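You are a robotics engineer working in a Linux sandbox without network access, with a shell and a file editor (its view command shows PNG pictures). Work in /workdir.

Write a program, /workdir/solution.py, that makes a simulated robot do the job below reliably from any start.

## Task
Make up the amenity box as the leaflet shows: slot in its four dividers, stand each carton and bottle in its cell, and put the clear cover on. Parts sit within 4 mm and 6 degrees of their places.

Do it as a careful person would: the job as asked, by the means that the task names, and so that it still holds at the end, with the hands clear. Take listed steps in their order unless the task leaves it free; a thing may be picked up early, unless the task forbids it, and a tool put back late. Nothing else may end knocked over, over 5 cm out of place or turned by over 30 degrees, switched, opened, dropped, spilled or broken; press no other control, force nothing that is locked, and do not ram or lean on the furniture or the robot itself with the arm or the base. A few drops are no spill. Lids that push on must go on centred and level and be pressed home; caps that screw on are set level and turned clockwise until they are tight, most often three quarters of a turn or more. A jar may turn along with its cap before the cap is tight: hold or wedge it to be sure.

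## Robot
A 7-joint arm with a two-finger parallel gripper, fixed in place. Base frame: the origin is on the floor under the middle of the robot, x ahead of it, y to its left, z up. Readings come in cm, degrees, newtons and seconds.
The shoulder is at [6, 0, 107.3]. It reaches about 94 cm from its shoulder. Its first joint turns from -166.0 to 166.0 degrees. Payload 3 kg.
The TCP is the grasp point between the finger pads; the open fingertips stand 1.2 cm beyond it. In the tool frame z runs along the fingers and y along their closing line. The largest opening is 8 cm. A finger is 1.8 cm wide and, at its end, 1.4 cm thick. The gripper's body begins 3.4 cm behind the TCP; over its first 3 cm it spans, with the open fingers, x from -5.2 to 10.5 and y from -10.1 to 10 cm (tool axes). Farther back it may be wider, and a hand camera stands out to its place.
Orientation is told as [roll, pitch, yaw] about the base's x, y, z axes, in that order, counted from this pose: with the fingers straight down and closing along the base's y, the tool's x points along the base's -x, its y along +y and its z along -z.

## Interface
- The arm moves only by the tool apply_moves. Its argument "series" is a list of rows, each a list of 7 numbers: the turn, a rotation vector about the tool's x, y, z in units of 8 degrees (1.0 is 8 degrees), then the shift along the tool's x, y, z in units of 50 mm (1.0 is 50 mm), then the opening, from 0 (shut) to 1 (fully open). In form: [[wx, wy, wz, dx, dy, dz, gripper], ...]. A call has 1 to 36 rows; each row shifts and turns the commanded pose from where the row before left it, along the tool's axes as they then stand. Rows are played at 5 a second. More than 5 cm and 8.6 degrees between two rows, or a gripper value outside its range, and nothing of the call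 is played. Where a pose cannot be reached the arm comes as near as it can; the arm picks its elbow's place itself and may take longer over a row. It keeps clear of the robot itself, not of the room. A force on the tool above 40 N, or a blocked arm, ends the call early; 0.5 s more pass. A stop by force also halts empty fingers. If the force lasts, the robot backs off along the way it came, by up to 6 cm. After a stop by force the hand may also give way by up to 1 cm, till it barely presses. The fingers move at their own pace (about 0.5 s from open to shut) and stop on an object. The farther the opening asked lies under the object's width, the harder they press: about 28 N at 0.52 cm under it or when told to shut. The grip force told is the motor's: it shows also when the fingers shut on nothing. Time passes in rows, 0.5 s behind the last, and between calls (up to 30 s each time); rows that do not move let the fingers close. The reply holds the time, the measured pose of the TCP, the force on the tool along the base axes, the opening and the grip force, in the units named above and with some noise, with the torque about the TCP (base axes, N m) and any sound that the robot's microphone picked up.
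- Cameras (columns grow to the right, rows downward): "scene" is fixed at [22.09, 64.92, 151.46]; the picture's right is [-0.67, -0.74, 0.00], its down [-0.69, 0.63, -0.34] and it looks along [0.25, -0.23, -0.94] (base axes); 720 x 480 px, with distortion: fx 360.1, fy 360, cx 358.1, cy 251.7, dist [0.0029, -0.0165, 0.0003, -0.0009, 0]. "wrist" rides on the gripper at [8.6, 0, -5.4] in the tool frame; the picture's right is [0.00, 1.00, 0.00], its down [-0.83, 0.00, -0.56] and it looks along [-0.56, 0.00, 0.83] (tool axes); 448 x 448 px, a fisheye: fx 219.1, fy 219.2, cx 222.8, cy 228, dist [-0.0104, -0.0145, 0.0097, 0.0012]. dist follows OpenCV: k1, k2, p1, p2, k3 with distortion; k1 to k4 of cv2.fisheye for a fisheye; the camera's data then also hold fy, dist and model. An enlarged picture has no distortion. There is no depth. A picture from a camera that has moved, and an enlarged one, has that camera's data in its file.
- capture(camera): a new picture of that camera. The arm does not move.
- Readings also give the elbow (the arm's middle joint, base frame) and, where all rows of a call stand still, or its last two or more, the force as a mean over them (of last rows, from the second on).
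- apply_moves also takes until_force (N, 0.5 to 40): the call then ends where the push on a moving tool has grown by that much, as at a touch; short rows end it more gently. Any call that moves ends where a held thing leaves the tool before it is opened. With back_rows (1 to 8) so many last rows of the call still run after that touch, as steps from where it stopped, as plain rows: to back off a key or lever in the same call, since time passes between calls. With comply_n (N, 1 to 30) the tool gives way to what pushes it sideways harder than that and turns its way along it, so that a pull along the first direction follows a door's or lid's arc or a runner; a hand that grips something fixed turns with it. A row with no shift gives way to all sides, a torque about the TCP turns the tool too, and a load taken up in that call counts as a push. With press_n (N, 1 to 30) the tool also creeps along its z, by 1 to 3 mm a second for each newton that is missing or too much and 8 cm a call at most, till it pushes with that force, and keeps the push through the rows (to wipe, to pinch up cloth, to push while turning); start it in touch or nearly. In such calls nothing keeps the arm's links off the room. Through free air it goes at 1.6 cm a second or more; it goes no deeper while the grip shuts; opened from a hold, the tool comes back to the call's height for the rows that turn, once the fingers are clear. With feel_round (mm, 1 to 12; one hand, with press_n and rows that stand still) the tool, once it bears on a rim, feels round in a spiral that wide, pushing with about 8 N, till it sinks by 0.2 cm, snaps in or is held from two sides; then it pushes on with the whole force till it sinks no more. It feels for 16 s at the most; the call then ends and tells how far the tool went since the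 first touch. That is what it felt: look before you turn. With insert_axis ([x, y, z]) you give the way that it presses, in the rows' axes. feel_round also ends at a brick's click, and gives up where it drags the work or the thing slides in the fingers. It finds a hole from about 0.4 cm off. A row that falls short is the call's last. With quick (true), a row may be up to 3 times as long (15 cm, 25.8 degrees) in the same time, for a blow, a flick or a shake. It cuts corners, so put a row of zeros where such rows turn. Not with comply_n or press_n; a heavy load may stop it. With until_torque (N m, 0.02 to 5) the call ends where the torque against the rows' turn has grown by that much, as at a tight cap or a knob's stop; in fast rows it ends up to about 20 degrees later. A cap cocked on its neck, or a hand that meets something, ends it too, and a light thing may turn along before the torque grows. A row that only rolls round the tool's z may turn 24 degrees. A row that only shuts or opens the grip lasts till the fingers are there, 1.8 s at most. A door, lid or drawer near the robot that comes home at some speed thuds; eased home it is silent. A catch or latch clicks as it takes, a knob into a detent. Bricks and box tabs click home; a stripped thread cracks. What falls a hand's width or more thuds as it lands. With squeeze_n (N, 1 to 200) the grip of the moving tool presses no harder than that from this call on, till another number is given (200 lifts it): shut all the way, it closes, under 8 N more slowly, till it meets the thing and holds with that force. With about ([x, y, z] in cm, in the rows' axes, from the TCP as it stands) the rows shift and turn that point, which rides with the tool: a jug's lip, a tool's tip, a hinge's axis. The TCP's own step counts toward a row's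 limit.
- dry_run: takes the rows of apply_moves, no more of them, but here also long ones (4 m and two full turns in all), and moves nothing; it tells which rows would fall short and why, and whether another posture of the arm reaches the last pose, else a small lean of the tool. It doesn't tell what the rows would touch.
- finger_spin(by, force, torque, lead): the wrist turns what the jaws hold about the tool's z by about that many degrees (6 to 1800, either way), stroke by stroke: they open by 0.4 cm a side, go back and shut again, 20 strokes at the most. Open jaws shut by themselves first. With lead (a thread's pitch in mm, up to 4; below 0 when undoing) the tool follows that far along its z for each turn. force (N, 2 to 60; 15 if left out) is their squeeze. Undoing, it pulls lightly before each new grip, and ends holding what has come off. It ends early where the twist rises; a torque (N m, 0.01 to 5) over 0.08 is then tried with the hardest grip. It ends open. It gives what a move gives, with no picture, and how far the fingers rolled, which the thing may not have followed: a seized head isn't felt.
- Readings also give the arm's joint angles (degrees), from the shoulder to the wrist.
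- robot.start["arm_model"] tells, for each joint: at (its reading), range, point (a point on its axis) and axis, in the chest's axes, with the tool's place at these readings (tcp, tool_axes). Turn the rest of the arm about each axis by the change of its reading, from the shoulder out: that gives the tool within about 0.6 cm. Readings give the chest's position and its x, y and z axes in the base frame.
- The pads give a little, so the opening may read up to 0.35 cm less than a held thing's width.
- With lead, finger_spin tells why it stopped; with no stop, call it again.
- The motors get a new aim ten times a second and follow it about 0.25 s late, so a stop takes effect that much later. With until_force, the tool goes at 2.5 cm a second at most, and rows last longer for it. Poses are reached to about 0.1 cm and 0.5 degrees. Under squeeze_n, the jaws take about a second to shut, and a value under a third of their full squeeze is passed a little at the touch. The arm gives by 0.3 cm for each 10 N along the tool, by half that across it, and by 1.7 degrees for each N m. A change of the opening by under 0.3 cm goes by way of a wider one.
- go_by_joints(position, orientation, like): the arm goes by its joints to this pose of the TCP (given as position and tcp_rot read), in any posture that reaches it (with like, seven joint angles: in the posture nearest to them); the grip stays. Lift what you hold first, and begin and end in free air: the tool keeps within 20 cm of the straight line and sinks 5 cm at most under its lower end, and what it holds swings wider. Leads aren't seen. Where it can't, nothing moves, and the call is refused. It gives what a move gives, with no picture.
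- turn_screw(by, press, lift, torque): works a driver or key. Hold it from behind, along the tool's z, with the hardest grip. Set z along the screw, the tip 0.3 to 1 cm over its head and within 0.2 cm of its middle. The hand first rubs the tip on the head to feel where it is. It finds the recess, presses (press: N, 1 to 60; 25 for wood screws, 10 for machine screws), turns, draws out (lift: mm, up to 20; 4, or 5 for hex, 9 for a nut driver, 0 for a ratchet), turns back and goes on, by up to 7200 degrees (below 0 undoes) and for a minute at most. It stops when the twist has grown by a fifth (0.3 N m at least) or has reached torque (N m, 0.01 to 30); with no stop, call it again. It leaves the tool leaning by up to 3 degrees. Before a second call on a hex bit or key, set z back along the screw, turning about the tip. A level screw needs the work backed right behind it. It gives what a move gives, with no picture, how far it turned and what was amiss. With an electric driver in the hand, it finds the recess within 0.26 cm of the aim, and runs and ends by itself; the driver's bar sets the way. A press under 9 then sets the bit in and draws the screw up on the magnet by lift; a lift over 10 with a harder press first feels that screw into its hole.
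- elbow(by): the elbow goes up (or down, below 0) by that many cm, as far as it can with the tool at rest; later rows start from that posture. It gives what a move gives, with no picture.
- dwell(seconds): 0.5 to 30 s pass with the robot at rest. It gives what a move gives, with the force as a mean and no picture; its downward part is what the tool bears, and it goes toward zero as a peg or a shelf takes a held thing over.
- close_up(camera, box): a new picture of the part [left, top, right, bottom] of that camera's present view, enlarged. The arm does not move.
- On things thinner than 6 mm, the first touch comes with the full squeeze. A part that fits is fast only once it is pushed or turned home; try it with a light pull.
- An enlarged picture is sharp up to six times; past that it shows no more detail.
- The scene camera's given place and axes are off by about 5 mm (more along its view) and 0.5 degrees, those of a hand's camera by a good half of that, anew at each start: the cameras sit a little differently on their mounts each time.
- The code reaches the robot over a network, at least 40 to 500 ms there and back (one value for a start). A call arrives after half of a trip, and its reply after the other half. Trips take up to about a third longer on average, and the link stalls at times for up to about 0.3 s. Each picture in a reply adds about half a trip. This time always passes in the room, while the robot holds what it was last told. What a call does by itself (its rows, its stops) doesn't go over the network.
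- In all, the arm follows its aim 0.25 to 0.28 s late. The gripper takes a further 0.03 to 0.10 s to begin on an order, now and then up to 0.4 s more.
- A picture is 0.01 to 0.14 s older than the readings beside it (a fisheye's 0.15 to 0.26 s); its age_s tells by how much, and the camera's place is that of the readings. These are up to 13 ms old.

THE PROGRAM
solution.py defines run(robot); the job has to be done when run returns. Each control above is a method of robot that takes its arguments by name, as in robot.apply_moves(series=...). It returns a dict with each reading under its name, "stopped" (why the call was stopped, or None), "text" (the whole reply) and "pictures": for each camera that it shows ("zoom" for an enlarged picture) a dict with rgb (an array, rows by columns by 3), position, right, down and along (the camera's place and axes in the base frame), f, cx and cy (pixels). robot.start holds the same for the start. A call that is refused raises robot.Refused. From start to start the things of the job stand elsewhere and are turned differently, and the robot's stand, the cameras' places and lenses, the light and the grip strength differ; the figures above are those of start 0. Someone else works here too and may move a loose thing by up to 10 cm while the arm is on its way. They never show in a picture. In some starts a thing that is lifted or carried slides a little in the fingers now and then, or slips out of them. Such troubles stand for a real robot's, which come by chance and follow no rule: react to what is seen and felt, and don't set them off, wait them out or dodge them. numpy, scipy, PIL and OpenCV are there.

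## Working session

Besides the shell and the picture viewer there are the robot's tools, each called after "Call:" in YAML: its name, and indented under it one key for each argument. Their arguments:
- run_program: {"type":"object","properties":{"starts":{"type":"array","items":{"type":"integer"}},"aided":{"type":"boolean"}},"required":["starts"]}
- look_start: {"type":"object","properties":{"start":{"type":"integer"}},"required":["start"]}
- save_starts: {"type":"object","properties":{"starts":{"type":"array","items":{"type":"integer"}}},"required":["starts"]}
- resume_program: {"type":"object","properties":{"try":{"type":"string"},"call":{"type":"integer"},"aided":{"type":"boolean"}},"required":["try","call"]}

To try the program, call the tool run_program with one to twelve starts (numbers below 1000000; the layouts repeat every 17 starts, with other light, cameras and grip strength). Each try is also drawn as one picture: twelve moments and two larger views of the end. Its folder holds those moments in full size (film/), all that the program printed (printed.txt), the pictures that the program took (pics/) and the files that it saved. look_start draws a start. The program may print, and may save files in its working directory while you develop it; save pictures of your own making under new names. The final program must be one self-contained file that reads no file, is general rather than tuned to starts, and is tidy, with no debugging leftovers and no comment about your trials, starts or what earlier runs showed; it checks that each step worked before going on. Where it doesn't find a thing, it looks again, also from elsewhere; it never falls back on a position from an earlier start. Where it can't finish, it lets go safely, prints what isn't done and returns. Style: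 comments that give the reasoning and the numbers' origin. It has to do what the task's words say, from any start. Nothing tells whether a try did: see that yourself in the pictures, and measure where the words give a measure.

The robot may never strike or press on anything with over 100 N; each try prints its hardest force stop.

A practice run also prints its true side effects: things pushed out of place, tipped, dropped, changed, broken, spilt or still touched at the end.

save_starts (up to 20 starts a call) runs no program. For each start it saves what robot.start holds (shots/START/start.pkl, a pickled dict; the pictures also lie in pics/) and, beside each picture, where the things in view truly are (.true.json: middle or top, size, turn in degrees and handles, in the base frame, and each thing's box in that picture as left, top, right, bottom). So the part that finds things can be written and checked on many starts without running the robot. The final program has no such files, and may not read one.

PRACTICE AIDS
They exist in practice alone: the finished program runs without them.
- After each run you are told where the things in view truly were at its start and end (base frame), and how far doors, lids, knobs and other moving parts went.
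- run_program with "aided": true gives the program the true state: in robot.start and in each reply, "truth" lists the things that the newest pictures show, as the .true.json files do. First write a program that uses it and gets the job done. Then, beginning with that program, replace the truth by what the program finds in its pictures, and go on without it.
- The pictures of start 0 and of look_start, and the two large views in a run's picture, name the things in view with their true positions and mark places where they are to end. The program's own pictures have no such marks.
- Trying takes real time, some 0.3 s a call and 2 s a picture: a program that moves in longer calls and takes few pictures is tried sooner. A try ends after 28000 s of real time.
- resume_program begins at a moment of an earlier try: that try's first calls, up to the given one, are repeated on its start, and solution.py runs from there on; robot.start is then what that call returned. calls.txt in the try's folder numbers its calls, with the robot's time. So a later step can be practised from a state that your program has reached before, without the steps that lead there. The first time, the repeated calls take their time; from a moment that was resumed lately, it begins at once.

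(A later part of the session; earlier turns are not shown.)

Call:
resume_program:
  try: "runs/011_start42"
  call: 44

```text
start 42: the program ran to its end; ended at 115 s after 15 calls; force stops 0; side effects: none; picture: runs/012_start42/film.png
truly, at the start (base frame, cm): amenity box middle [48.3, 55.4, 81.7], turned -48.0 degrees; plain long divider middle [31.8, 70.0, 82.2], turned 45.0 degrees; grooved long divider middle [34.4, 67.4, 82.2], turned 45.0 degrees; short divider middle [33.2, 61.5, 82.2], turned 45.0 degrees; short divider middle [40.3, 68.6, 82.2], turned 45.0 degrees; dental kit carton middle [38.9, 47.6, 82.0], turned 134.0 degrees; dental kit carton middle [67.0, 42.7, 82.0], turned 63.0 degrees; shower cap carton middle [59.9, 26.7, 82.3], turned 153.0 degrees; sewing kit carton middle [81.5, 37.8, 82.3], turned -54.0 degrees; lotion bottle middle [72.8, 25.7, 82.9], turned -42.0 degrees; lotion bottle middle [53.2, 34.5, 82.9], turned -104.0 degrees; clear cover middle [22.7, 73.7, 84.4], turned 46.0 degrees
truly, at the end (base frame, cm): amenity box middle [48.3, 55.4, 81.7], turned -48.0 degrees; plain long divider middle [31.9, 70.0, 82.2], turned 45.0 degrees; grooved long divider middle [34.4, 67.4, 82.2], turned 45.0 degrees; short divider middle [33.2, 61.5, 82.2], turned 45.0 degrees; short divider middle [40.3, 68.6, 82.2], turned 45.0 degrees; dental kit carton middle [38.9, 47.6, 82.0], turned 134.0 degrees; lotion bottle middle [72.8, 25.7, 82.9], turned -42.0 degrees; lotion bottle middle [53.2, 34.5, 82.9], turned -104.0 degrees; clear cover middle [22.7, 73.7, 84.4], turned 46.0 degrees; leaflet middle [56.0, 73.4, 94.3], turned -45.0 degrees; divider rack middle [34.3, 67.5, 80.8], turned -45.0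 degrees; top amenity cupboard drawer middle [67.4, 32.1, 63.0], slid to 0.0 (shut 0.0, open 30.8)
truly, parts that move: top amenity cupboard drawer slides from 0 (shut) to 308 (open) mm: 0 at the start, 0 to 0 on the way, 0 at the end; left amenity cupboard door turns from 0 (shut) to 108 (open) degrees: 0 at the start, 0 to 0 on the way, 0 at the end
tool [ 1.66 -0.08  3.2 ] 27.7
1 True 0.34 28.6 [ 0.23 -0.15 -0.63] None
2 True 0.34 28.4 [-0.36  0.   -0.06] None
4 True 0.0 21.5 [ 0.05 -0.23  0.06] None
8 False 0.0 21.9 [-0.7  1.5  0.5] stopped in row 1: the held thing left the tool; the commanded pose is now the measured one
[[33.0822088677779, 71.2632895207973, 91.1819864666185], [33.0822088677779, 71.2632895207973, 91.1819864666185], [34.370208555214475, 70.14475296458407, 91.1819864666185], [35.65820824265104, 69.02621640837084, 91.1819864666185], [36.94620793008762, 67.90767985215763, 91.1819864666185], [38.23420761752419, 66.7891432959444, 91.1819864666185]]
True 0.0 21.4 None
True 0.0 21.8 None
True 0.0 21.8 None
True 0.0 21.9 None
True 0.0 21.8 None
True 0.0 21.7 None
True 0.0 21.5 None
```

```bash
cd /workdir; ls -la src dev runs | head -120; wc -l src/*
```

```text
dev:
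total 13368
drwxr-xr-x 2 agent agent    4096 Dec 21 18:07 .
drwxr-xr-x 9 agent agent    4096 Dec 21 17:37 ..
-rw-r--r-- 1 agent agent 2616192 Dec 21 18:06 a.png
-rw-r--r-- 1 agent agent 2432407 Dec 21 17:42 b.png
-rw-r--r-- 1 agent agent    2580 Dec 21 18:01 bench36.pkl
-rw-r--r-- 1 agent agent    2580 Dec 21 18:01 bench39.pkl
-rw-r--r-- 1 agent agent    2580 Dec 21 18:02 bench41.pkl
-rw-r--r-- 1 agent agent    2580 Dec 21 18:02 bench42.pkl
-rw-r--r-- 1 agent agent    2580 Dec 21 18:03 bench43.pkl
-rw-r--r-- 1 agent agent    2580 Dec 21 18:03 bench44.pkl
-rw-r--r-- 1 agent agent    2580 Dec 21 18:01 bench45.pkl
-rw-r--r-- 1 agent agent    2580 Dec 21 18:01 bench46.pkl
-rw-r--r-- 1 agent agent    2580 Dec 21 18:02 bench47.pkl
-rw-r--r-- 1 agent agent    2580 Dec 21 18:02 bench48.pkl
-rw-r--r-- 1 agent agent    2580 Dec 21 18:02 bench49.pkl
-rw-r--r-- 1 agent agent    2580 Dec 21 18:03 bench50.pkl
-rw-r--r-- 1 agent agent     905 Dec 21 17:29 box.pkl
-rw-r--r-- 1 agent agent     929 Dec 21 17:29 box2.pkl
-rwxr-xr-x 1 agent agent     300 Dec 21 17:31 build.sh
-rw-r--r-- 1 agent agent    4010 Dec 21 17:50 cal010.pkl
-rw-r--r-- 1 agent agent  382466 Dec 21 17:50 colours.pkl
-rw-r--r-- 1 agent agent     972 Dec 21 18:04 e1.py
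-rw-r--r-- 1 agent agent     832 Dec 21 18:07 e2.py
-rw-r--r-- 1 agent agent    1457 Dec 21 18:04 h.py
-rw-r--r-- 1 agent agent    1567 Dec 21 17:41 lay.py
-rw-r--r-- 1 agent agent     391 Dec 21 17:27 lib.py
-rw-r--r-- 1 agent agent    1432 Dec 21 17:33 m1.py
-rw-r--r-- 1 agent agent    2730 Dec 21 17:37 m2.py
-rw-r--r-- 1 agent agent    1887 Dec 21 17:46 m3.py
-rw-r--r-- 1 agent agent    2916 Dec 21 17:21 mini.py
-rw-r--r-- 1 agent agent    3872 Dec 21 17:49 model.py
-rw-r--r-- 1 agent agent     608 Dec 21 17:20 mont.py
-rw-r--r-- 1 agent agent    1397 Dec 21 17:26 ortho.py
-rw-r--r-- 1 agent agent     938 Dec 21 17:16 ov.py
-rw-r--r-- 1 agent agent 2792374 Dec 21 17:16 ov0.png
-rw-r--r-- 1 agent agent 2927345 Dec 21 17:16 ov1.png
-rw-r--r-- 1 agent agent 2338078 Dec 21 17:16 ov2.png
-rw-r--r-- 1 agent agent     564 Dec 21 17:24 sh.py
-rw-r--r-- 1 agent agent     775 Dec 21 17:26 t1.py
-rw-r--r-- 1 agent agent    1926 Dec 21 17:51 t10.py
-rw-r--r-- 1 agent agent    1900 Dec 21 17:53 t11.py
-rw-r--r-- 1 agent agent     484 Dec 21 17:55 t12.py
-rw-r--r-- 1 agent agent    1600 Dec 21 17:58 t13.py
-rw-r--r-- 1 agent agent     791 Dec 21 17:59 t14.py
-rw-r--r-- 1 agent agent    1392 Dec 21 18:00 t15.py
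-rw-r--r-- 1 agent agent     698 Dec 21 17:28 t2.py
-rw-r--r-- 1 agent agent    1093 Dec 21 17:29 t3.py
-rw-r--r-- 1 agent agent     959 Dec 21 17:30 t4.py
-rw-r--r-- 1 agent agent     250 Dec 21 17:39 t5.py
-rw-r--r-- 1 agent agent     755 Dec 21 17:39 t6.py
-rw-r--r-- 1 agent agent     581 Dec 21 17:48 t7.py
-rw-r--r-- 1 agent agent    1676 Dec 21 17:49 t8.py
-rw-r--r-- 1 agent agent    3791 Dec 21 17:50 t9.py

runs:
total 120
drwxr-xr-x 30 agent agent 4096 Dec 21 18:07 .
drwxr-xr-x  9 agent agent 4096 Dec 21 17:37 ..
drwxr-xr-x  3 agent agent 4096 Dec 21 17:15 002_start1
drwxr-xr-x  4 agent agent 4096 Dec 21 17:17 003_start2
drwxr-xr-x  4 agent agent 4096 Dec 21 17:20 004_start2
drwxr-xr-x  4 agent agent 4096 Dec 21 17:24 005_start2
drwxr-xr-x  4 agent agent 4096 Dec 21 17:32 006_start4
drwxr-xr-x  4 agent agent 4096 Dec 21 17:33 007_start4
drwxr-xr-x  4 agent agent 4096 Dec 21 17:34 008_start4
drwxr-xr-x  4 agent agent 4096 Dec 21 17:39 009_start17
drwxr-xr-x  4 agent agent 4096 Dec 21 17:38 009_start18
drwxr-xr-x  4 agent agent 4096 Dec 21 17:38 009_start20
drwxr-xr-x  4 agent agent 4096 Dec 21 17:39 009_start21
drwxr-xr-x  4 agent agent 4096 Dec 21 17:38 009_start23
drwxr-xr-x  4 agent agent 4096 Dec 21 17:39 009_start26
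drwxr-xr-x  4 agent agent 4096 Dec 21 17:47 010_start36
drwxr-xr-x  4 agent agent 4096 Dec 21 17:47 010_start39
drwxr-xr-x  4 agent agent 4096 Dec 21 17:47 010_start41
drwxr-xr-x  4 agent agent 4096 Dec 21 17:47 010_start42
drwxr-xr-x  4 agent agent 4096 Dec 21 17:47 010_start43
drwxr-xr-x  4 agent agent 4096 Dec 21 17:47 010_start44
drwxr-xr-x  4 agent agent 4096 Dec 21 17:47 010_start45
drwxr-xr-x  4 agent agent 4096 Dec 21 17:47 010_start46
drwxr-xr-x  4 agent agent 4096 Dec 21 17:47 010_start47
drwxr-xr-x  4 agent agent 4096 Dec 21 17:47 010_start48
drwxr-xr-x  4 agent agent 4096 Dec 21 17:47 010_start49
drwxr-xr-x  4 agent agent 4096 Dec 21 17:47 010_start50
drwxr-xr-x  4 agent agent 4096 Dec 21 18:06 011_start42
drwxr-xr-x  4 agent agent 4096 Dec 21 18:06 011_start44
drwxr-xr-x  4 agent agent 4096 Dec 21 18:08 012_start42

src:
total 80
drwxr-xr-x 2 agent agent  4096 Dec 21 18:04 .
drwxr-xr-x 9 agent agent  4096 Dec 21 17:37 ..
-rw-r--r-- 1 agent agent  2121 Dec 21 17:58 10_geometry.py
-rw-r--r-- 1 agent agent  6514 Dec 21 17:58 20_shape.py
-rw-r--r-- 1 agent agent  4054 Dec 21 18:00 25_parts.py
-rw-r--r-- 1 agent agent 12225 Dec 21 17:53 30_view.py
-rw-r--r-- 1 agent agent  7753 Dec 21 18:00 35_search.py
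-rw-r--r-- 1 agent agent  7286 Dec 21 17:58 40_arm.py
-rw-r--r-- 1 agent agent 12454 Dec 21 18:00 50_bench.py
-rw-r--r-- 1 agent agent  5567 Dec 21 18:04 60_plan.py
-rw-r--r-- 1 agent agent  2030 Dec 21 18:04 70_pack.py
   79 src/10_geometry.py
  113 src/20_shape.py
   76 src/25_parts.py
  222 src/30_view.py
  133 src/35_search.py
  149 src/40_arm.py
  223 src/50_bench.py
   94 src/60_plan.py
   39 src/70_pack.py
 1128 total
```

```bash
cd /workdir; cat src/10_geometry.py src/20_shape.py src/25_parts.py
```

```text
import functools
import itertools

import cv2
import numpy as np
from scipy import ndimage
from scipy.optimize import least_squares
from scipy.spatial.transform import Rotation

# ----------------------------------------------------------------------------------------------
# Poses: 4x4 matrices, lengths in cm, angles in degrees unless a name says otherwise.
# ----------------------------------------------------------------------------------------------

X, Y, Z = np.eye(3)


def pose(position=(0, 0, 0), axes=None):
    T = np.eye(4)
    T[:3, 3] = position
    if axes is not None:
        T[:3, :3] = axes
    return T


def shift(x=0.0, y=0.0, z=0.0):
    return pose((x, y, z))


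def turn(axis, degrees):
    return pose(axes=Rotation.from_rotvec(np.radians(degrees) * np.asarray(axis, float)).as_matrix())


def twist(v):
    """The pose for a shift v[:3] and a rotation vector v[3:] (radians)."""
    return pose(v[:3], cv2.Rodrigues(np.asarray(v[3:], float))[0])


def untwist(T):
    return np.r_[T[:3, 3], Rotation.from_matrix(T[:3, :3]).as_rotvec()]


def inverse(T):
    return pose(-T[:3, :3].T @ T[:3, 3], T[:3, :3].T)


def apply(T, points):
    return np.asarray(points, float) @ T[:3, :3].T + T[:3, 3]


def unit(v):
    return v / np.maximum(np.linalg.norm(v, axis=-1, keepdims=True), 1e-9)


def wrap(degrees, period=360.0):
    return (degrees + period / 2) % period - period / 2


def heading(v):
    return float(np.degrees(np.arctan2(v[1], v[0])))


def angle(a, b):
    return float(np.degrees(np.arccos(np.clip(unit(np.asarray(a, float)) @ unit(np.asarray(b, float)), -1, 1))))


def gap(A, B):
    """Distance and angle between two poses."""
    v = untwist(inverse(A) @ B)
    return float(np.linalg.norm(v[:3])), float(np.degrees(np.linalg.norm(v[3:])))


def between(A, B, share):
    """The pose that far along the straight line and the shortest turn from A to B."""
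    return A @ twist(share * untwist(inverse(A) @ B))


def spread(*axes):
    """All combinations of the given values, one to a row."""
    return np.stack(np.meshgrid(*axes, indexing="ij"), -1).reshape(-1, len(axes))
# ----------------------------------------------------------------------------------------------
# Shapes: solids made of blocks and of cylinders on their z axis, with sample points on the edges.
# ----------------------------------------------------------------------------------------------

ROUNDING = 0.05  # radius of the parts' edges, as measured in close-ups


def block(x, y, z):
    """A block from three ranges; a single number stands for a width centred on zero."""
    return np.array([(-v / 2, v / 2) if np.isscalar(v) else sorted(v) for v in (x, y, z)], float).T


class Shape:
    def __init__(self, blocks=(), cylinders=(), stripes=(), clear=False, floor=None, pitch=0.9):
        """cylinders: (radius, bottom, top); stripes: printed rectangles, as blocks without height;
        clear: the blocks hide nothing; floor: edges at this height are left out, since the contact
        shadow blurs them."""
        self.blocks = np.array(blocks, float).reshape(-1, 2, 3)
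        self.cylinders = list(cylinders)
        self.clear = clear
        round_hulls = [block(a * r, b * r, (z0, z1)) for r, z0, z1 in cylinders for a, b in ((2, 1), (1, 2), (1.6, 1.6))]
        self.hulls = np.array(list(self.blocks) + round_hulls)
        self.low, self.high = self.hulls[:, 0].min(0), self.hulls[:, 1].max(0)
        self.middle, self.size = (self.low + self.high) / 2, self.high - self.low
        self.corners = spread(*zip(self.low, self.high))
        rows = [row for b in self.blocks for row in self._block_edges(b, pitch)]
        rows += [row for c in cylinders for row in self._rims(*c)]
        rows = [r for r in rows if self._exposed(r[0], r[2], r[3]) and (floor is None or r[0][2] > floor + 0.01)]
        for low, high in stripes:
            for y in (low[1], high[1]):
                rows += [(np.array([x, y, high[2]]), X, Z, Z, half) for x, half in self._cuts(low[0], high[0], pitch)]
        self.point, self.tangent, self.face_a, self.face_b, self.half = map(np.array, zip(*rows))

    @staticmethod
    def _cuts(start, end, pitch):
        """Middles and half lengths of the pieces of an edge; its rounded ends are left out."""
        start, end = start + 0.08, end - 0.08
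        n = max(1, round((end - start) / pitch))
        half = (end - start) / n / 2
        return [(start + (2 * i + 1) * half, half) for i in range(n)]

    def _block_edges(self, limits, pitch):
        for along in range(3):
            a, b = (along + 1) % 3, (along + 2) % 3
            for i, j in itertools.product((0, 1), repeat=2):
                for place, half in self._cuts(*limits[:, along], pitch):
                    p = np.zeros(3)
                    p[[along, a, b]] = place, limits[i, a], limits[j, b]
                    yield p, np.eye(3)[along], np.eye(3)[a] * (2 * i - 1), np.eye(3)[b] * (2 * j - 1), half

    @staticmethod
    def _rims(radius, bottom, top, n=20):
        for a in np.arange(n) * 2 * np.pi / n:
            out = np.array([np.cos(a), np.sin(a), 0])
            for z, sign in ((bottom, -1), (top, 1)):
                yield radius * out + z * Z, np.cross(Z, out), out, sign * Z, 0.1 * radius

    def _exposed(self, p, a, b):
        """False for an edge that lies against another solid of the shape."""
        return not self.contains(p + 0.03 * np.array([a + b, a - b, b - a])).any()

    def contains(self, points, margin=0.0):
        p = points[:, None]
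        inside = ((p > self.blocks[:, 0] - margin) & (p < self.blocks[:, 1] + margin)).all(2).any(1)
        for r, z0, z1 in self.cylinders:
            inside |= ((np.hypot(points[:, 0], points[:, 1]) < r + margin)
                       & (points[:, 2] > z0 - margin) & (points[:, 2] < z1 + margin))
        return inside

    def hides(self, eye, points, margin):
        """Which points lie behind the shape, grown by margin, as seen from eye (all in its frame)."""
        ray = points - eye
        ray = np.where(np.abs(ray) < 1e-9, 1e-9, ray)
        hidden = np.zeros(len(points), bool)
        if len(self.blocks) and not self.clear:
            t0 = (self.blocks[:, 0] - margin - eye) / ray[:, None]
            t1 = (self.blocks[:, 1] + margin - eye) / ray[:, None]
            enter, leave = np.minimum(t0, t1).max(2), np.maximum(t0, t1).min(2)
            hidden |= ((enter < leave) & (enter < 1) & (leave > 0)).any(1)
        for r, z0, z1 in self.cylinders:
            a, b = (ray[:, :2] ** 2).sum(1), ray[:, :2] @ eye[:2]
            root = np.sqrt(np.maximum(b * b - a * (eye[:2] @ eye[:2] - (r + margin) ** 2), 0))
            t0, t1 = (z0 - margin - eye[2]) / ray[:, 2], (z1 + margin - eye[2]) / ray[:, 2]
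            enter = np.maximum((-b - root) / a, np.minimum(t0, t1))
            leave = np.minimum((-b + root) / a, np.maximum(t0, t1))
            hidden |= (enter < leave) & (enter < 1) & (leave > 0)
        return hidden

    def edges(self, eye):
        """Points, tangents and half lengths of the edge pieces that show from eye, and their numbers."""
        sight = unit(eye - self.point)
        see_a, see_b = (sight * self.face_a).sum(1), (sight * self.face_b).sum(1)
        # A rounded edge shows as a crease halfway round its fillet, or as an outline where the sight grazes it.
        middle = unit(self.face_a + self.face_b)
        graze = unit(np.cross(self.tangent, sight))
        graze *= np.sign((graze * middle).sum(1))[:, None]
        bulge = np.where(((see_a > 0) & (see_b > 0))[:, None], middle, graze)
        printed = (self.face_a * self.face_b).sum(1) > 0.5
        point = self.point + ROUNDING * (bulge - self.face_a - self.face_b) * ~printed[:, None]
        index = np.flatnonzero(self.clear | (np.maximum(see_a, see_b) > 0.1))
        point, tangent, half = [point[index]], [self.tangent[index]], [self.half[index]]
        reach = np.hypot(eye[0], eye[1])
        for r, z0, z1 in self.cylinders:
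            if reach > 1.2 * r:
                for sign, (z, h) in itertools.product((1, -1), self._cuts(z0, z1, 0.4)):
                    a = np.arctan2(eye[1], eye[0]) + sign * np.arccos(r / reach)
                    point.append([[r * np.cos(a), r * np.sin(a), z]])
                    tangent.append([Z])
                    half.append([h])
        point, tangent, half = np.concatenate(point), np.concatenate(tangent), np.concatenate(half)
        index = np.r_[index, np.full(len(point) - len(index), -1)]
        shown = ~self.hides(eye, point, -ROUNDING * 0.9)
        return point[shown], tangent[shown], half[shown], index[shown]
# ----------------------------------------------------------------------------------------------
# The kit. Sizes were measured by fitting blocks to close-ups from many sides. Each part's frame
# has its origin under its middle, x along its length and z up.
# ----------------------------------------------------------------------------------------------

FLOOR, RIM = 1.0, 3.4  # heights of the box's floor and of its walls
INNER_X, INNER_Y = 9.6, 4.0  # half its inner length and width; the front, with the short cells, is -y
PLAIN_Y, GROOVED_Y = 1.73, -0.72  # slots of the long dividers
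SHORT_XS = (-3.65, 3.05)  # slots of the short dividers
PARTITION_X = 6.5  # the low fixed wall between the bottles
SLOT, RIB = 0.47, 0.31  # width of a slot; width and depth of the ribs that form it
SHEET, SHEET_HEIGHT = 0.4, 3.2  # thickness and height of the dividers
RACK_FLOOR = 0.6
TIP = 1.2  # how far the fingertips stand beyond the TCP


def rib_pair(middle):
    return [(middle + s * SLOT / 2, middle + s * (SLOT / 2 + RIB)) for s in (1, -1)]


def box_shape():
    up = (FLOOR, RIM)
    blocks = [block(22.9, 11.25, (0, FLOOR)), block((PARTITION_X - 0.15, PARTITION_X + 0.15), (-INNER_Y, -1.05), (FLOOR, 2.6))]
    for s in (1, -1):
        blocks.append(block(2 * INNER_X + 1.0, (s * INNER_Y, s * (INNER_Y + 0.5)), up))
        blocks.append(block((s * INNER_X, s * (INNER_X + 0.5)), 2 * INNER_Y, up))
        blocks += [block((s * INNER_X, s * (INNER_X - 0.3)), y, up) for y in rib_pair(PLAIN_Y) + rib_pair(GROOVED_Y)]
    blocks += [block(x, (-INNER_Y, 0.3 - INNER_Y), up) for middle in SHORT_XS for x in rib_pair(middle)]
    return Shape(blocks, floor=0)


def divider_shape(length, grooves=()):
    up = (0, SHEET_HEIGHT)
    ribs = [block(x, (-SHEET / 2 - 0.3, -SHEET / 2), up) for middle in grooves for x in rib_pair(middle)]
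    return Shape([block(length, SHEET, up)] + ribs, pitch=0.6)


def carton_shape(length, width, height):
    return Shape([block(length, width, (0, height))], stripes=[block(length, 0.42, (height, height))], pitch=0.7)


def rack_shape():
    clips = [(x, y) for x in (-7.0, 7.0) for y in (3.5, 0.0)] + [(-5.0, -3.5), (5.0, -3.5)]
    return Shape([block(20.0, 10.0, (0, RACK_FLOOR))]
                 + [block((x - 0.93, x + 0.93), (y + s * 0.26, y + s * 0.9), (RACK_FLOOR, 1.6))
                    for x, y in clips for s in (1, -1)], floor=0)


BOX = box_shape()
PLAIN, GROOVED, SHORT = divider_shape(19.12), divider_shape(19.12, SHORT_XS), divider_shape(3.0)
DENTAL, SHOWER_CAP, SEWING_KIT = carton_shape(18.3, 1.8, 4.0), carton_shape(5.5, 2.3, 4.6), carton_shape(6.1, 2.3, 4.6)
BOTTLE = Shape(cylinders=[(1.33, 0, 3.92), (1.05, 3.92, 5.9)])
COVER = Shape([block(21.1, 9.9, (0, 6.8))], [(0.6, 6.8, 7.6), (1.14, 7.6, 8.8)], clear=True)
RACK = rack_shape()
IN_RACK = [shift(x, y, RACK_FLOOR) for x, y in ((0, 3.5), (0, 0), (-5, -3.5), (5, -3.5))]  # the four dividers, in order
FULL_RACK = Shape([*RACK.blocks, *[b + T[:3, 3] for s, T in zip((PLAIN, GROOVED, SHORT, SHORT), IN_RACK) for b in s.blocks]], floor=0)
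# An A3 board; its frame has the origin in the middle of its lower edge, z up the face and y into it.
LEAFLET = Shape([block(42.0, (0, 0.3), (0, 29.7))], pitch=3.0)
LEAFLET_LEAN = 15.0


def hand_blocks(opening):
    """The hand in the tool's frame: the sizes given for it, the fingers' taper and the wrist as pictures show them."""
    blocks = [block((-3.2, 3.2), 20.2, (-10.0, -3.4)), block((-5.2, 10.5), 5.0, (-10.0, -3.4)),
              block((6.0, 12.0), 5.0, (-10.0, -4.6)), block(11.0, 11.0, (-30.0, -10.0))]
    for s in (1, -1):
        pad = s * opening / 2
        blocks += [block(1.8, (pad, pad + s * 1.4), (-0.6, TIP)), block(2.1, (pad + s * 0.3, pad + s * 2.6), (-3.4, -0.6))]
    return np.array(blocks)


@functools.lru_cache(maxsize=None)
def hand_shape(opening):
    """What of the hand stands in its own camera's way: all but the camera's arm and the wrist."""
    blocks = hand_blocks(opening)
    return Shape([block((-3.2, 2.4), 20.2, (-10.0, -3.4)), *blocks[4:]], pitch=50)
```

```bash
cd /workdir; cat src/30_view.py src/35_search.py
```

```text
# ----------------------------------------------------------------------------------------------
# Pictures, and the fit of a shape's edges to them.
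# ----------------------------------------------------------------------------------------------


# Colours as log(red/green) and log(blue/green), which shadows leave alone, less those of the dresser's top,
# with the radius that holds nine tenths of their pixels. Read off the parts under a dozen lights.
COLOURS = dict(wood=(0.0, 0.0, 0.11), blue=(-0.66, 0.48, 0.26), green=(-0.66, -0.05, 0.22), pink=(0.0, 0.25, 0.12),
               orange=(0.02, -0.36, 0.11), tan=(-0.03, -0.23, 0.12), yellow=(-0.22, -0.21, 0.12),
               brass=(-0.19, -0.46, 0.12), white=(-0.37, 0.14, 0.1), grey=(-0.31, 0.04, 0.14), misty=(-0.27, 0.11, 0.11))


class Mount:
    """How a camera truly sits, relative to the place and axes that it reports, and its colour cast."""

    def __init__(self):
        self.fix = np.eye(4)
        self.wood = np.array([0.43, -0.26])  # the dresser's colour in a camera without a cast

    def balance(self, views):
        """Follows the dresser's colour, the commonest one near the usual, to where it lies in these views."""
        tints = np.concatenate([v.tint[::4, ::4].reshape(-1, 2) for v in views])
        for width in (0.08, 0.06, 0.05, 0.04, 0.04):
            weights = np.exp(-0.5 * ((tints - self.wood) ** 2).sum(1) / width ** 2) + 1e-12
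            self.wood = weights @ tints / weights.sum()


class View:
    def __init__(self, picture, mount, hand=None, opening=None):
        """hand, opening: the tool's pose and the jaws' width, for a picture from the wrist."""
        self.rgb, self.mount, self.hand, self.opening = picture["rgb"], mount, hand, opening
        axes = np.array([picture["right"], picture["down"], picture["along"]]).T
        self.told = pose(picture["position"], Rotation.from_matrix(axes).as_matrix())
        self.focal = np.array([picture["f"], picture.get("fy", picture["f"])], float)
        self.centre = np.array([picture["cx"], picture["cy"]], float)
        self.model = picture.get("model")
        self.dist = np.asarray(picture.get("dist", ()), float)
        self.size = np.array(self.rgb.shape[1::-1])
        # In logarithms an edge is as strong in the hand's shadow as in the light; 12 tames dark grain.
        self.log = cv2.GaussianBlur(np.log(self.rgb.astype(np.float32) + 12), (0, 0), 0.7)
        self.tint = self.log[..., ::2] - self.log[..., 1:2]

    @property
    def pose(self):
        return self.told @ self.mount.fix

    def pixels(self, points):
        """Pixels of points given in the camera's frame."""
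        xy, z = points[..., :2], points[..., 2:]
        if self.model == "fisheye":
            r = np.maximum(np.linalg.norm(xy, axis=-1, keepdims=True), 1e-9)
            a = np.minimum(np.arctan2(r, z), 1.5)
            xy = xy / r * a * np.polyval(np.r_[self.dist[::-1], 1], a * a)
        else:
            xy = xy / np.maximum(z, 1e-3)
            if self.model:
                k1, k2, p1, p2, k3 = self.dist
                r2 = np.minimum((xy ** 2).sum(-1, keepdims=True), 3.0)  # the polynomial folds back farther out
                xy = (xy * (1 + r2 * (k1 + r2 * (k2 + r2 * k3))) + r2 * [p2, p1]
                      + 2 * xy * (xy @ [p2, p1])[..., None])
        return xy * self.focal + self.centre

    def project(self, points):
        return self.pixels(apply(inverse(self.pose), points))

    def inside(self, pixels, border=2):
        ok = ((pixels >= border) & (pixels <= self.size - 1 - border)).all(-1)
        if self.model == "fisheye":  # the lens's picture is a disc that just fits the frame
            ok &= np.linalg.norm(pixels - self.size / 2, axis=-1) < self.size[0] / 2 - border
        return ok

    def sample(self, image, pixels):
        flat = pixels.reshape(-1, 2).astype(np.float32)
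        # remap takes no more than 32766 rows or columns
        grid = np.resize(flat, (-(-len(flat) // 512), 512, 2))
        out = cv2.remap(image, grid, None, cv2.INTER_LINEAR, borderMode=cv2.BORDER_REPLICATE)
        return out.reshape((-1,) + image.shape[2:])[:len(flat)].reshape(pixels.shape[:-1] + image.shape[2:])

    def likeness(self, colours, pixels):
        """From 0 to 1, how like one of the colours each pixel is."""
        tint = self.sample(self.tint, pixels) - self.mount.wood
        return np.max([1 / (1 + (((tint - COLOURS[c][:2]) ** 2).sum(-1) / COLOURS[c][2] ** 2) ** 2) for c in colours], 0)

    def free(self):
        """A mask of the pixels that the hand leaves free, for when there are too many points to trace."""
        mask = np.ones(self.rgb.shape[:2], np.float32)
        if self.hand is not None:
            for low, high in hand_shape(round(self.opening, 1)).blocks:
                cuts = np.linspace(low[1], high[1], 9)  # in slices, as the fisheye bends long edges
                for ends in zip(cuts, cuts[1:]):
                    outline = self.project(apply(self.hand, spread((low[0], high[0]), ends, (max(low[2], -5), high[2]))))
                    cv2.fillConvexPoly(mask, cv2.convexHull(np.clip(outline, -9000, 9000).astype(np.int32)), 0)
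        return mask

    def shows(self, points, others=(), margin=0.1):
        """Which points are in the picture, and behind neither the hand nor the other (shape, pose) pairs."""
        eye = self.pose[:3, 3]
        ok = self.inside(self.project(points))
        solids = list(others)
        if self.hand is not None:
            solids.append((hand_shape(round(self.opening, 1)), self.hand))
        for shape, T in solids:
            back = inverse(T)
            ok[ok] = ~shape.hides(apply(back, eye), apply(back, points[ok]), margin)
        return ok


class Track:
    """The edges found in one view within reach (cm) of where a shape at pose T would show its own."""

    STEPS = 4  # candidate edges kept for each piece

    def __init__(self, view, shape, T, reach, others=()):
        self.view = view
        to_camera = inverse(view.pose) @ T
        point, tangent, half, index = shape.edges(inverse(to_camera)[:3, 3])
        shown = view.shows(apply(T, point), others, 0.1 + reach / 4)
        ends = [view.pixels(apply(to_camera, point + s * half[:, None] * tangent)) for s in (-1, 1)]
        length = np.linalg.norm(ends[1] - ends[0], axis=1)
        shown &= length > 1.0
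        self.point, self.index, self.count = point[shown], index[shown], int(shown.sum())
        if not self.count:
            return
        along = (ends[1] - ends[0])[shown]
        self.normal = unit(along[:, ::-1] * [1, -1])
        seen = apply(to_camera, self.point)
        middle = view.pixels(seen)
        self.base = (middle * self.normal).sum(1)
        self.scale = view.focal[0] / np.maximum(np.linalg.norm(seen, axis=1) if view.model else seen[:, 2], 1)
        # Profiles across each piece, averaged along it against the grain.
        self.span = int(np.clip(reach * np.median(self.scale), 3, 70)) + 2
        across = np.arange(-self.span, self.span + 1)
        grid = (middle[:, None, None] + across[:, None, None] * self.normal[:, None, None]
                + np.linspace(-0.4, 0.4, 5)[:, None] * along[:, None, None])
        slope = np.gradient(view.sample(view.log, grid).mean(2), axis=1)
        strength = np.linalg.norm(slope, axis=2) * view.inside(grid[:, :, 2])
        left, mid, right = strength[:, :-2], strength[:, 1:-1], strength[:, 2:]
        peak = np.where((mid > left) & (mid >= right) & (left * right > 0), mid, 0)
        offset = across[1:-1] + 0.5 * (left - right) / np.minimum(left - 2 * mid + right, -1e-9)
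        # 0.03 a pixel is about the weakest true edge (a wall's top against its side); grain stays under 0.01.
        self.ridge = peak ** 2 / (peak ** 2 + 0.03 ** 2)
        best = np.argsort(-peak, axis=1)[:, :self.STEPS]
        self.found = self.base[:, None] + np.take_along_axis(offset, best, 1)
        self.weight = np.take_along_axis(self.ridge * np.sqrt(peak / (peak.max(1, keepdims=True) + 1e-9)), best, 1)

    def across(self, to_camera):
        return (self.view.pixels(apply(to_camera, self.point)) * self.normal).sum(-1)

    def misses(self, across, blur):
        """How far (pixels) each piece is from the edges within about blur (cm), how sure that is, and
        the spread that its miss is judged by."""
        sigma = np.hypot(blur * self.scale, 0.6)
        miss = self.found - across[:, None]
        like = self.weight * np.exp(-0.5 * (miss / sigma[:, None]) ** 2)
        total = like.sum(1)
        return (like * miss).sum(1) / (total + 1e-9), total / (total + 0.15), sigma

    def votes(self, moves, blur):
        """The summed strength of the edges that the pieces fall on, for many sets of moves (pixels) at once."""
        width = max(1.0, blur * np.median(self.scale))
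        ridge = ndimage.grey_dilation(self.ridge, size=(1, 2 * int(width / 2) + 1))
        ridge = np.pad(ndimage.gaussian_filter1d(ridge, width / 2, axis=1), ((0, 0), (1, 1)))
        place = np.clip((moves + (self.span + 0.5)).astype(int), 0, ridge.shape[1] - 1)
        return ridge[np.arange(self.count), place].sum(1)


def linearise(tracks, placer, size):
    """Where the tracks' pieces show under the parameters x, as a function, and its slopes at zero;
    placer(x) gives each track's shape-to-camera pose."""
    def predict(x):
        return [t.across(T) for t, T in zip(tracks, placer(x))]

    at = np.concatenate(predict(np.zeros(size)))
    return predict, np.stack([(np.concatenate(predict(1e-4 * e)) - at) / 1e-4 for e in np.eye(size)], 1)


def adjust(tracks, placer, prior, blurs, mean=0.0):
    """Gauss-Newton for the parameters under which the tracks' edges fit; they are expected within prior
    of mean. The edges are matched ever more narrowly, by blurs (cm). Returns the parameters and, for
    each piece, how surely it found an edge."""
    prior, x = np.maximum(prior, 1e-6), np.zeros(len(prior))
    predict, slopes = linearise(tracks, placer, len(x))
    for blur in np.repeat(blurs, 3):
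        miss, sure, sigma = map(np.concatenate, zip(*[t.misses(a, blur) for t, a in zip(tracks, predict(x))]))
        weighted = slopes * (sure / sigma ** 2)[:, None]
        x += np.linalg.solve(weighted.T @ slopes + np.diag(prior ** -2), weighted.T @ miss + (mean - x) / prior ** 2)
    return x, sure


def fit(views, shape, T, spans, others=(), pivot=None):
    """The pose near T at which the shape's edges lie on those in the views, and the share of them that do.
    spans: how far it may be shifted (cm) along and turned (degrees) about the axes of pivot, a frame
    that is the shape's own if left out."""
    pivot = T if pivot is None else pivot
    held = inverse(pivot) @ T
    corners = apply(held, shape.corners)
    spans = np.r_[spans[:3], np.radians(spans[3:])]
    sways = spans * np.r_[1, 1, 1, [np.linalg.norm(np.cross(e, corners), axis=1).max() for e in (X, Y, Z)]]
    reach, at, share = max(0.3, np.linalg.norm(sways)), pivot, 0.0
    # A grid of poses first, since a shape's many parallel edges would trap a descent; then two descents.
    for reach, blurs in ((reach, None), (max(0.35, reach / 4), (0.1, 0.05)), (0.2, (0.04, 0.02))):
        tracks = [t for t in (Track(v, shape, at @ held, reach, others) for v in views) if t.count]
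        if sum(t.count for t in tracks) < 8:
            return T, 0.0
        cameras = [inverse(t.view.pose) @ at for t in tracks]

        def placer(x):
            return [camera @ twist(x) @ held for camera in cameras]

        if blurs:
            x, sure = adjust(tracks, placer, spans / 2, blurs, untwist(inverse(at) @ pivot))
            share = float(sure.mean())
        else:
            step = 0.08
            while np.prod(2 * (sways // step) + 1) > 6000:
                step *= 1.15
            grid = spread(*[np.arange(-n, n + 1) * span / max(n, 1) for n, span in zip(sways // step, spans)])
            slopes = np.split(linearise(tracks, placer, 6)[1], np.cumsum([t.count for t in tracks]))
            x = grid[np.argmax(sum(t.votes(grid @ s.T, step) for t, s in zip(tracks, slopes)))]
        at = at @ twist(x)
    return at @ held, share
# ----------------------------------------------------------------------------------------------
# Things, and the search for them by colour.
# ----------------------------------------------------------------------------------------------


class Thing:
    def __init__(self, name, shape, colours, spots=(), body=None, period=180, place=None, upright=np.eye(4)):
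        """body: points that show one of its colours from wherever they are seen, by default a grid through
        its bulk; spots: more such (colours, points); period: the turn about z after which it looks the same;
        place: where it belongs, in the box's frame; upright: how it stands on level ground."""
        if body is None:
            inset = np.minimum(0.3, shape.size / 2.5)
            body = spread(*map(np.linspace, shape.low + inset, shape.high - inset, (7, 2, 2)))
        self.name, self.shape, self.colours, self.period = name, shape, colours, period
        self.marks = [(colours, body), *spots]
        self.place, self.upright = place, upright
        self.pose = None  # in the base frame, once found
        self.packed = False

    def rim(self, rest):
        """Points on the ground 1 cm round the thing, as it lies at rest."""
        corners = apply(rest, self.shape.corners)
        foot = corners[corners[:, 2] < corners[:, 2].min() + 3]
        (x0, y0, _), (x1, y1, _) = foot.min(0) - 1, foot.max(0) + 1
        return np.r_[spread(np.linspace(x0, x1, 6), (y0, y1), [0]), spread((x0, x1), np.linspace(y0, y1, 5)[1:-1], [0])]

    def looks(self, views, T, others=()):
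        """From 0 to 1, how well its colours show if it is at T."""
        shares = []
        for colours, points in self.marks:
            points = apply(T, points)
            seen = np.concatenate([v.likeness(colours, v.project(points))[v.shows(points, others)] for v in views])
            shares.append(seen.sum() / (len(seen) + 1))
        return float(np.mean(shares))


def circle(radius, z):
    return np.array([turn(Z, a)[:3, 0] * radius + z * Z for a in range(0, 360, 45)])


def fixtures():
    """The leaflet, the box and the rack."""
    lean = turn(X, -LEAFLET_LEAN)
    apron = apply(inverse(lean), np.r_[spread(np.linspace(-20, 20, 9), [-0.8], [0]), spread((-21.8, 21.8), (0.3, 1.5), [0])])
    margin = np.r_[spread(np.linspace(-20.3, 20.3, 9), [0], (0.7, 2.5)), spread((-20.3, 20.3), [0], (5, 8))]
    tray = np.r_[spread(np.linspace(-11, 11, 7), (-5.2, 0, 5.2), [FLOOR]), spread((-9.8, 0, 9.8), (-4.2, 4.2), [RIM - 0.2])]
    base = spread(np.linspace(-9.6, 9.6, 7), (-4.6, -1.8, 1.8, 4.6), [RACK_FLOOR])
    return (Thing("leaflet", LEAFLET, ("white",), [(("wood",), apron)], margin, period=360, upright=lean),
            Thing("box", BOX, ("tan",), body=tray),
            Thing("rack", FULL_RACK, ("yellow",), body=base, period=360))


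def parts():
    """What goes into the box, in the leaflet's order, each centred in the slot or cell that the leaflet draws it in."""
    def cell(left, right, front, back):
        return shift((left + right) / 2, (front + back) / 2, FLOOR)

    def bottle(name, left, right):
        spots = [(("white",), circle(0.7, 5.8)), (("yellow",), circle(1.2, 4.1))]
        return Thing(name, BOTTLE, ("white", "yellow"), spots, np.r_[circle(1, 0.5), circle(1, 3)], 0, cell(left, right, *row))

    half, (first, second) = SHEET / 2, SHORT_XS
    row = (-INNER_Y, GROOVED_Y - half)
    return [
        Thing("plain long divider", PLAIN, ("white", "grey"), place=shift(0, PLAIN_Y, FLOOR)),
        Thing("grooved long divider", GROOVED, ("grey",), period=360, place=shift(0, GROOVED_Y, FLOOR)),
        Thing("left short divider", SHORT, ("grey",), place=cell(first, first, *row) @ turn(Z, 90)),
        Thing("right short divider", SHORT, ("grey",), place=cell(second, second, *row) @ turn(Z, 90)),
        Thing("blue dental kit", DENTAL, ("blue",), place=cell(0, 0, PLAIN_Y + half, INNER_Y)),
        Thing("green dental kit", DENTAL, ("green",), place=cell(0, 0, GROOVED_Y + half, PLAIN_Y - half)),
        Thing("shower cap", SHOWER_CAP, ("pink",), place=cell(-INNER_X, first - half, *row)),
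        Thing("sewing kit", SEWING_KIT, ("orange",), place=cell(first + half, second - half, *row)),
        bottle("left bottle", second + half, PARTITION_X - 0.15),
        bottle("right bottle", PARTITION_X + 0.15, INNER_X),
        Thing("cover", COVER, ("misty",), [(("brass",), circle(0.6, 8.7))],
              spread(np.linspace(-10, 10, 7), (-4.4, 4.4), (0.4, 6.4)), place=shift(z=FLOOR)),
    ]


class Plan:
    """A map of the ground round a centre, on which the views are laid at any height."""

    CELL = 0.4

    def __init__(self, views, centre, radius):
        self.views, self.radius, self.centre = views, radius, np.asarray(centre, float)
        steps = np.arange(-radius - 24, radius + 24, self.CELL)  # 24: half the leaflet, the widest thing
        self.points = spread(steps, steps, [0]).reshape(len(steps), len(steps), 3) + self.centre
        self.pixels, self.layers = {}, {}

    def layer(self, colours, height):
        """For each cell, how well the views agree that one of the colours is that high over it."""
        level = round(height / self.CELL)
        if level not in self.pixels:
            self.pixels[level] = []
            for view in self.views:
                seen = apply(inverse(view.pose), self.points + level * self.CELL * Z).astype(np.float32)
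                ok = seen[..., 2] > 0.4 * np.linalg.norm(seen, axis=2)
                pixels = view.pixels(seen[ok]).astype(np.float32)
                free = view.inside(pixels) & (view.sample(view.free, pixels) > 0.5)
                ok[ok] = free
                self.pixels[level].append((ok, pixels[free]))
        if (colours, level) not in self.layers:
            total, count = np.zeros((2, *self.points.shape[:2]), np.float32)
            for view, (ok, pixels) in zip(self.views, self.pixels[level]):
                if len(pixels):
                    total[ok] += view.likeness(colours, pixels)
                    count += ok
            self.layers[colours, level] = total / (count + 0.2)
        return self.layers[colours, level]

    def candidates(self, thing, rest):
        """Yields (score, pose), best first, for the thing lying as in rest, shifted and turned on the ground:
        its colours should fill its bulk, and not the ground round it."""
        groups = [(colours, apply(rest, points), 1 / len(thing.marks)) for colours, points in thing.marks]
        first = self.layer(thing.colours, groups[0][1][:, 2].min())
        near = np.linalg.norm(self.points - self.centre, axis=2) < self.radius
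        seeds = np.argwhere(near & (ndimage.maximum_filter(first, 7) > 0.4))
        groups.append((thing.colours, thing.rim(rest), -0.5))
        period = thing.period if rest[2, 2] > 0.99 else 360
        yaws = np.arange(0, max(period, 1), np.clip(90 / thing.shape.size.max(), 3, 12))
        scores = np.zeros((len(yaws), len(seeds)), np.float32)
        cells = seeds @ [len(first), 1]
        for row, yaw in zip(scores, yaws):
            for colours, points, weight in groups:
                offsets = np.rint(apply(turn(Z, yaw), points)[:, :2] / self.CELL).astype(int) @ [len(first), 1]
                for offset, height in zip(offsets, points[:, 2]):
                    row += weight / len(points) * self.layer(colours, height).take(cells + offset, mode="clip")
        scores, yaws = scores.max(0), yaws[scores.argmax(0)]
        while scores.size and scores.max() > 0.15:
            i = scores.argmax()
            yield float(scores[i]), pose(self.points[tuple(seeds[i])]) @ turn(Z, yaws[i]) @ rest
            scores[np.linalg.norm(seeds - seeds[i], axis=1) * self.CELL < 2.0] = 0
```

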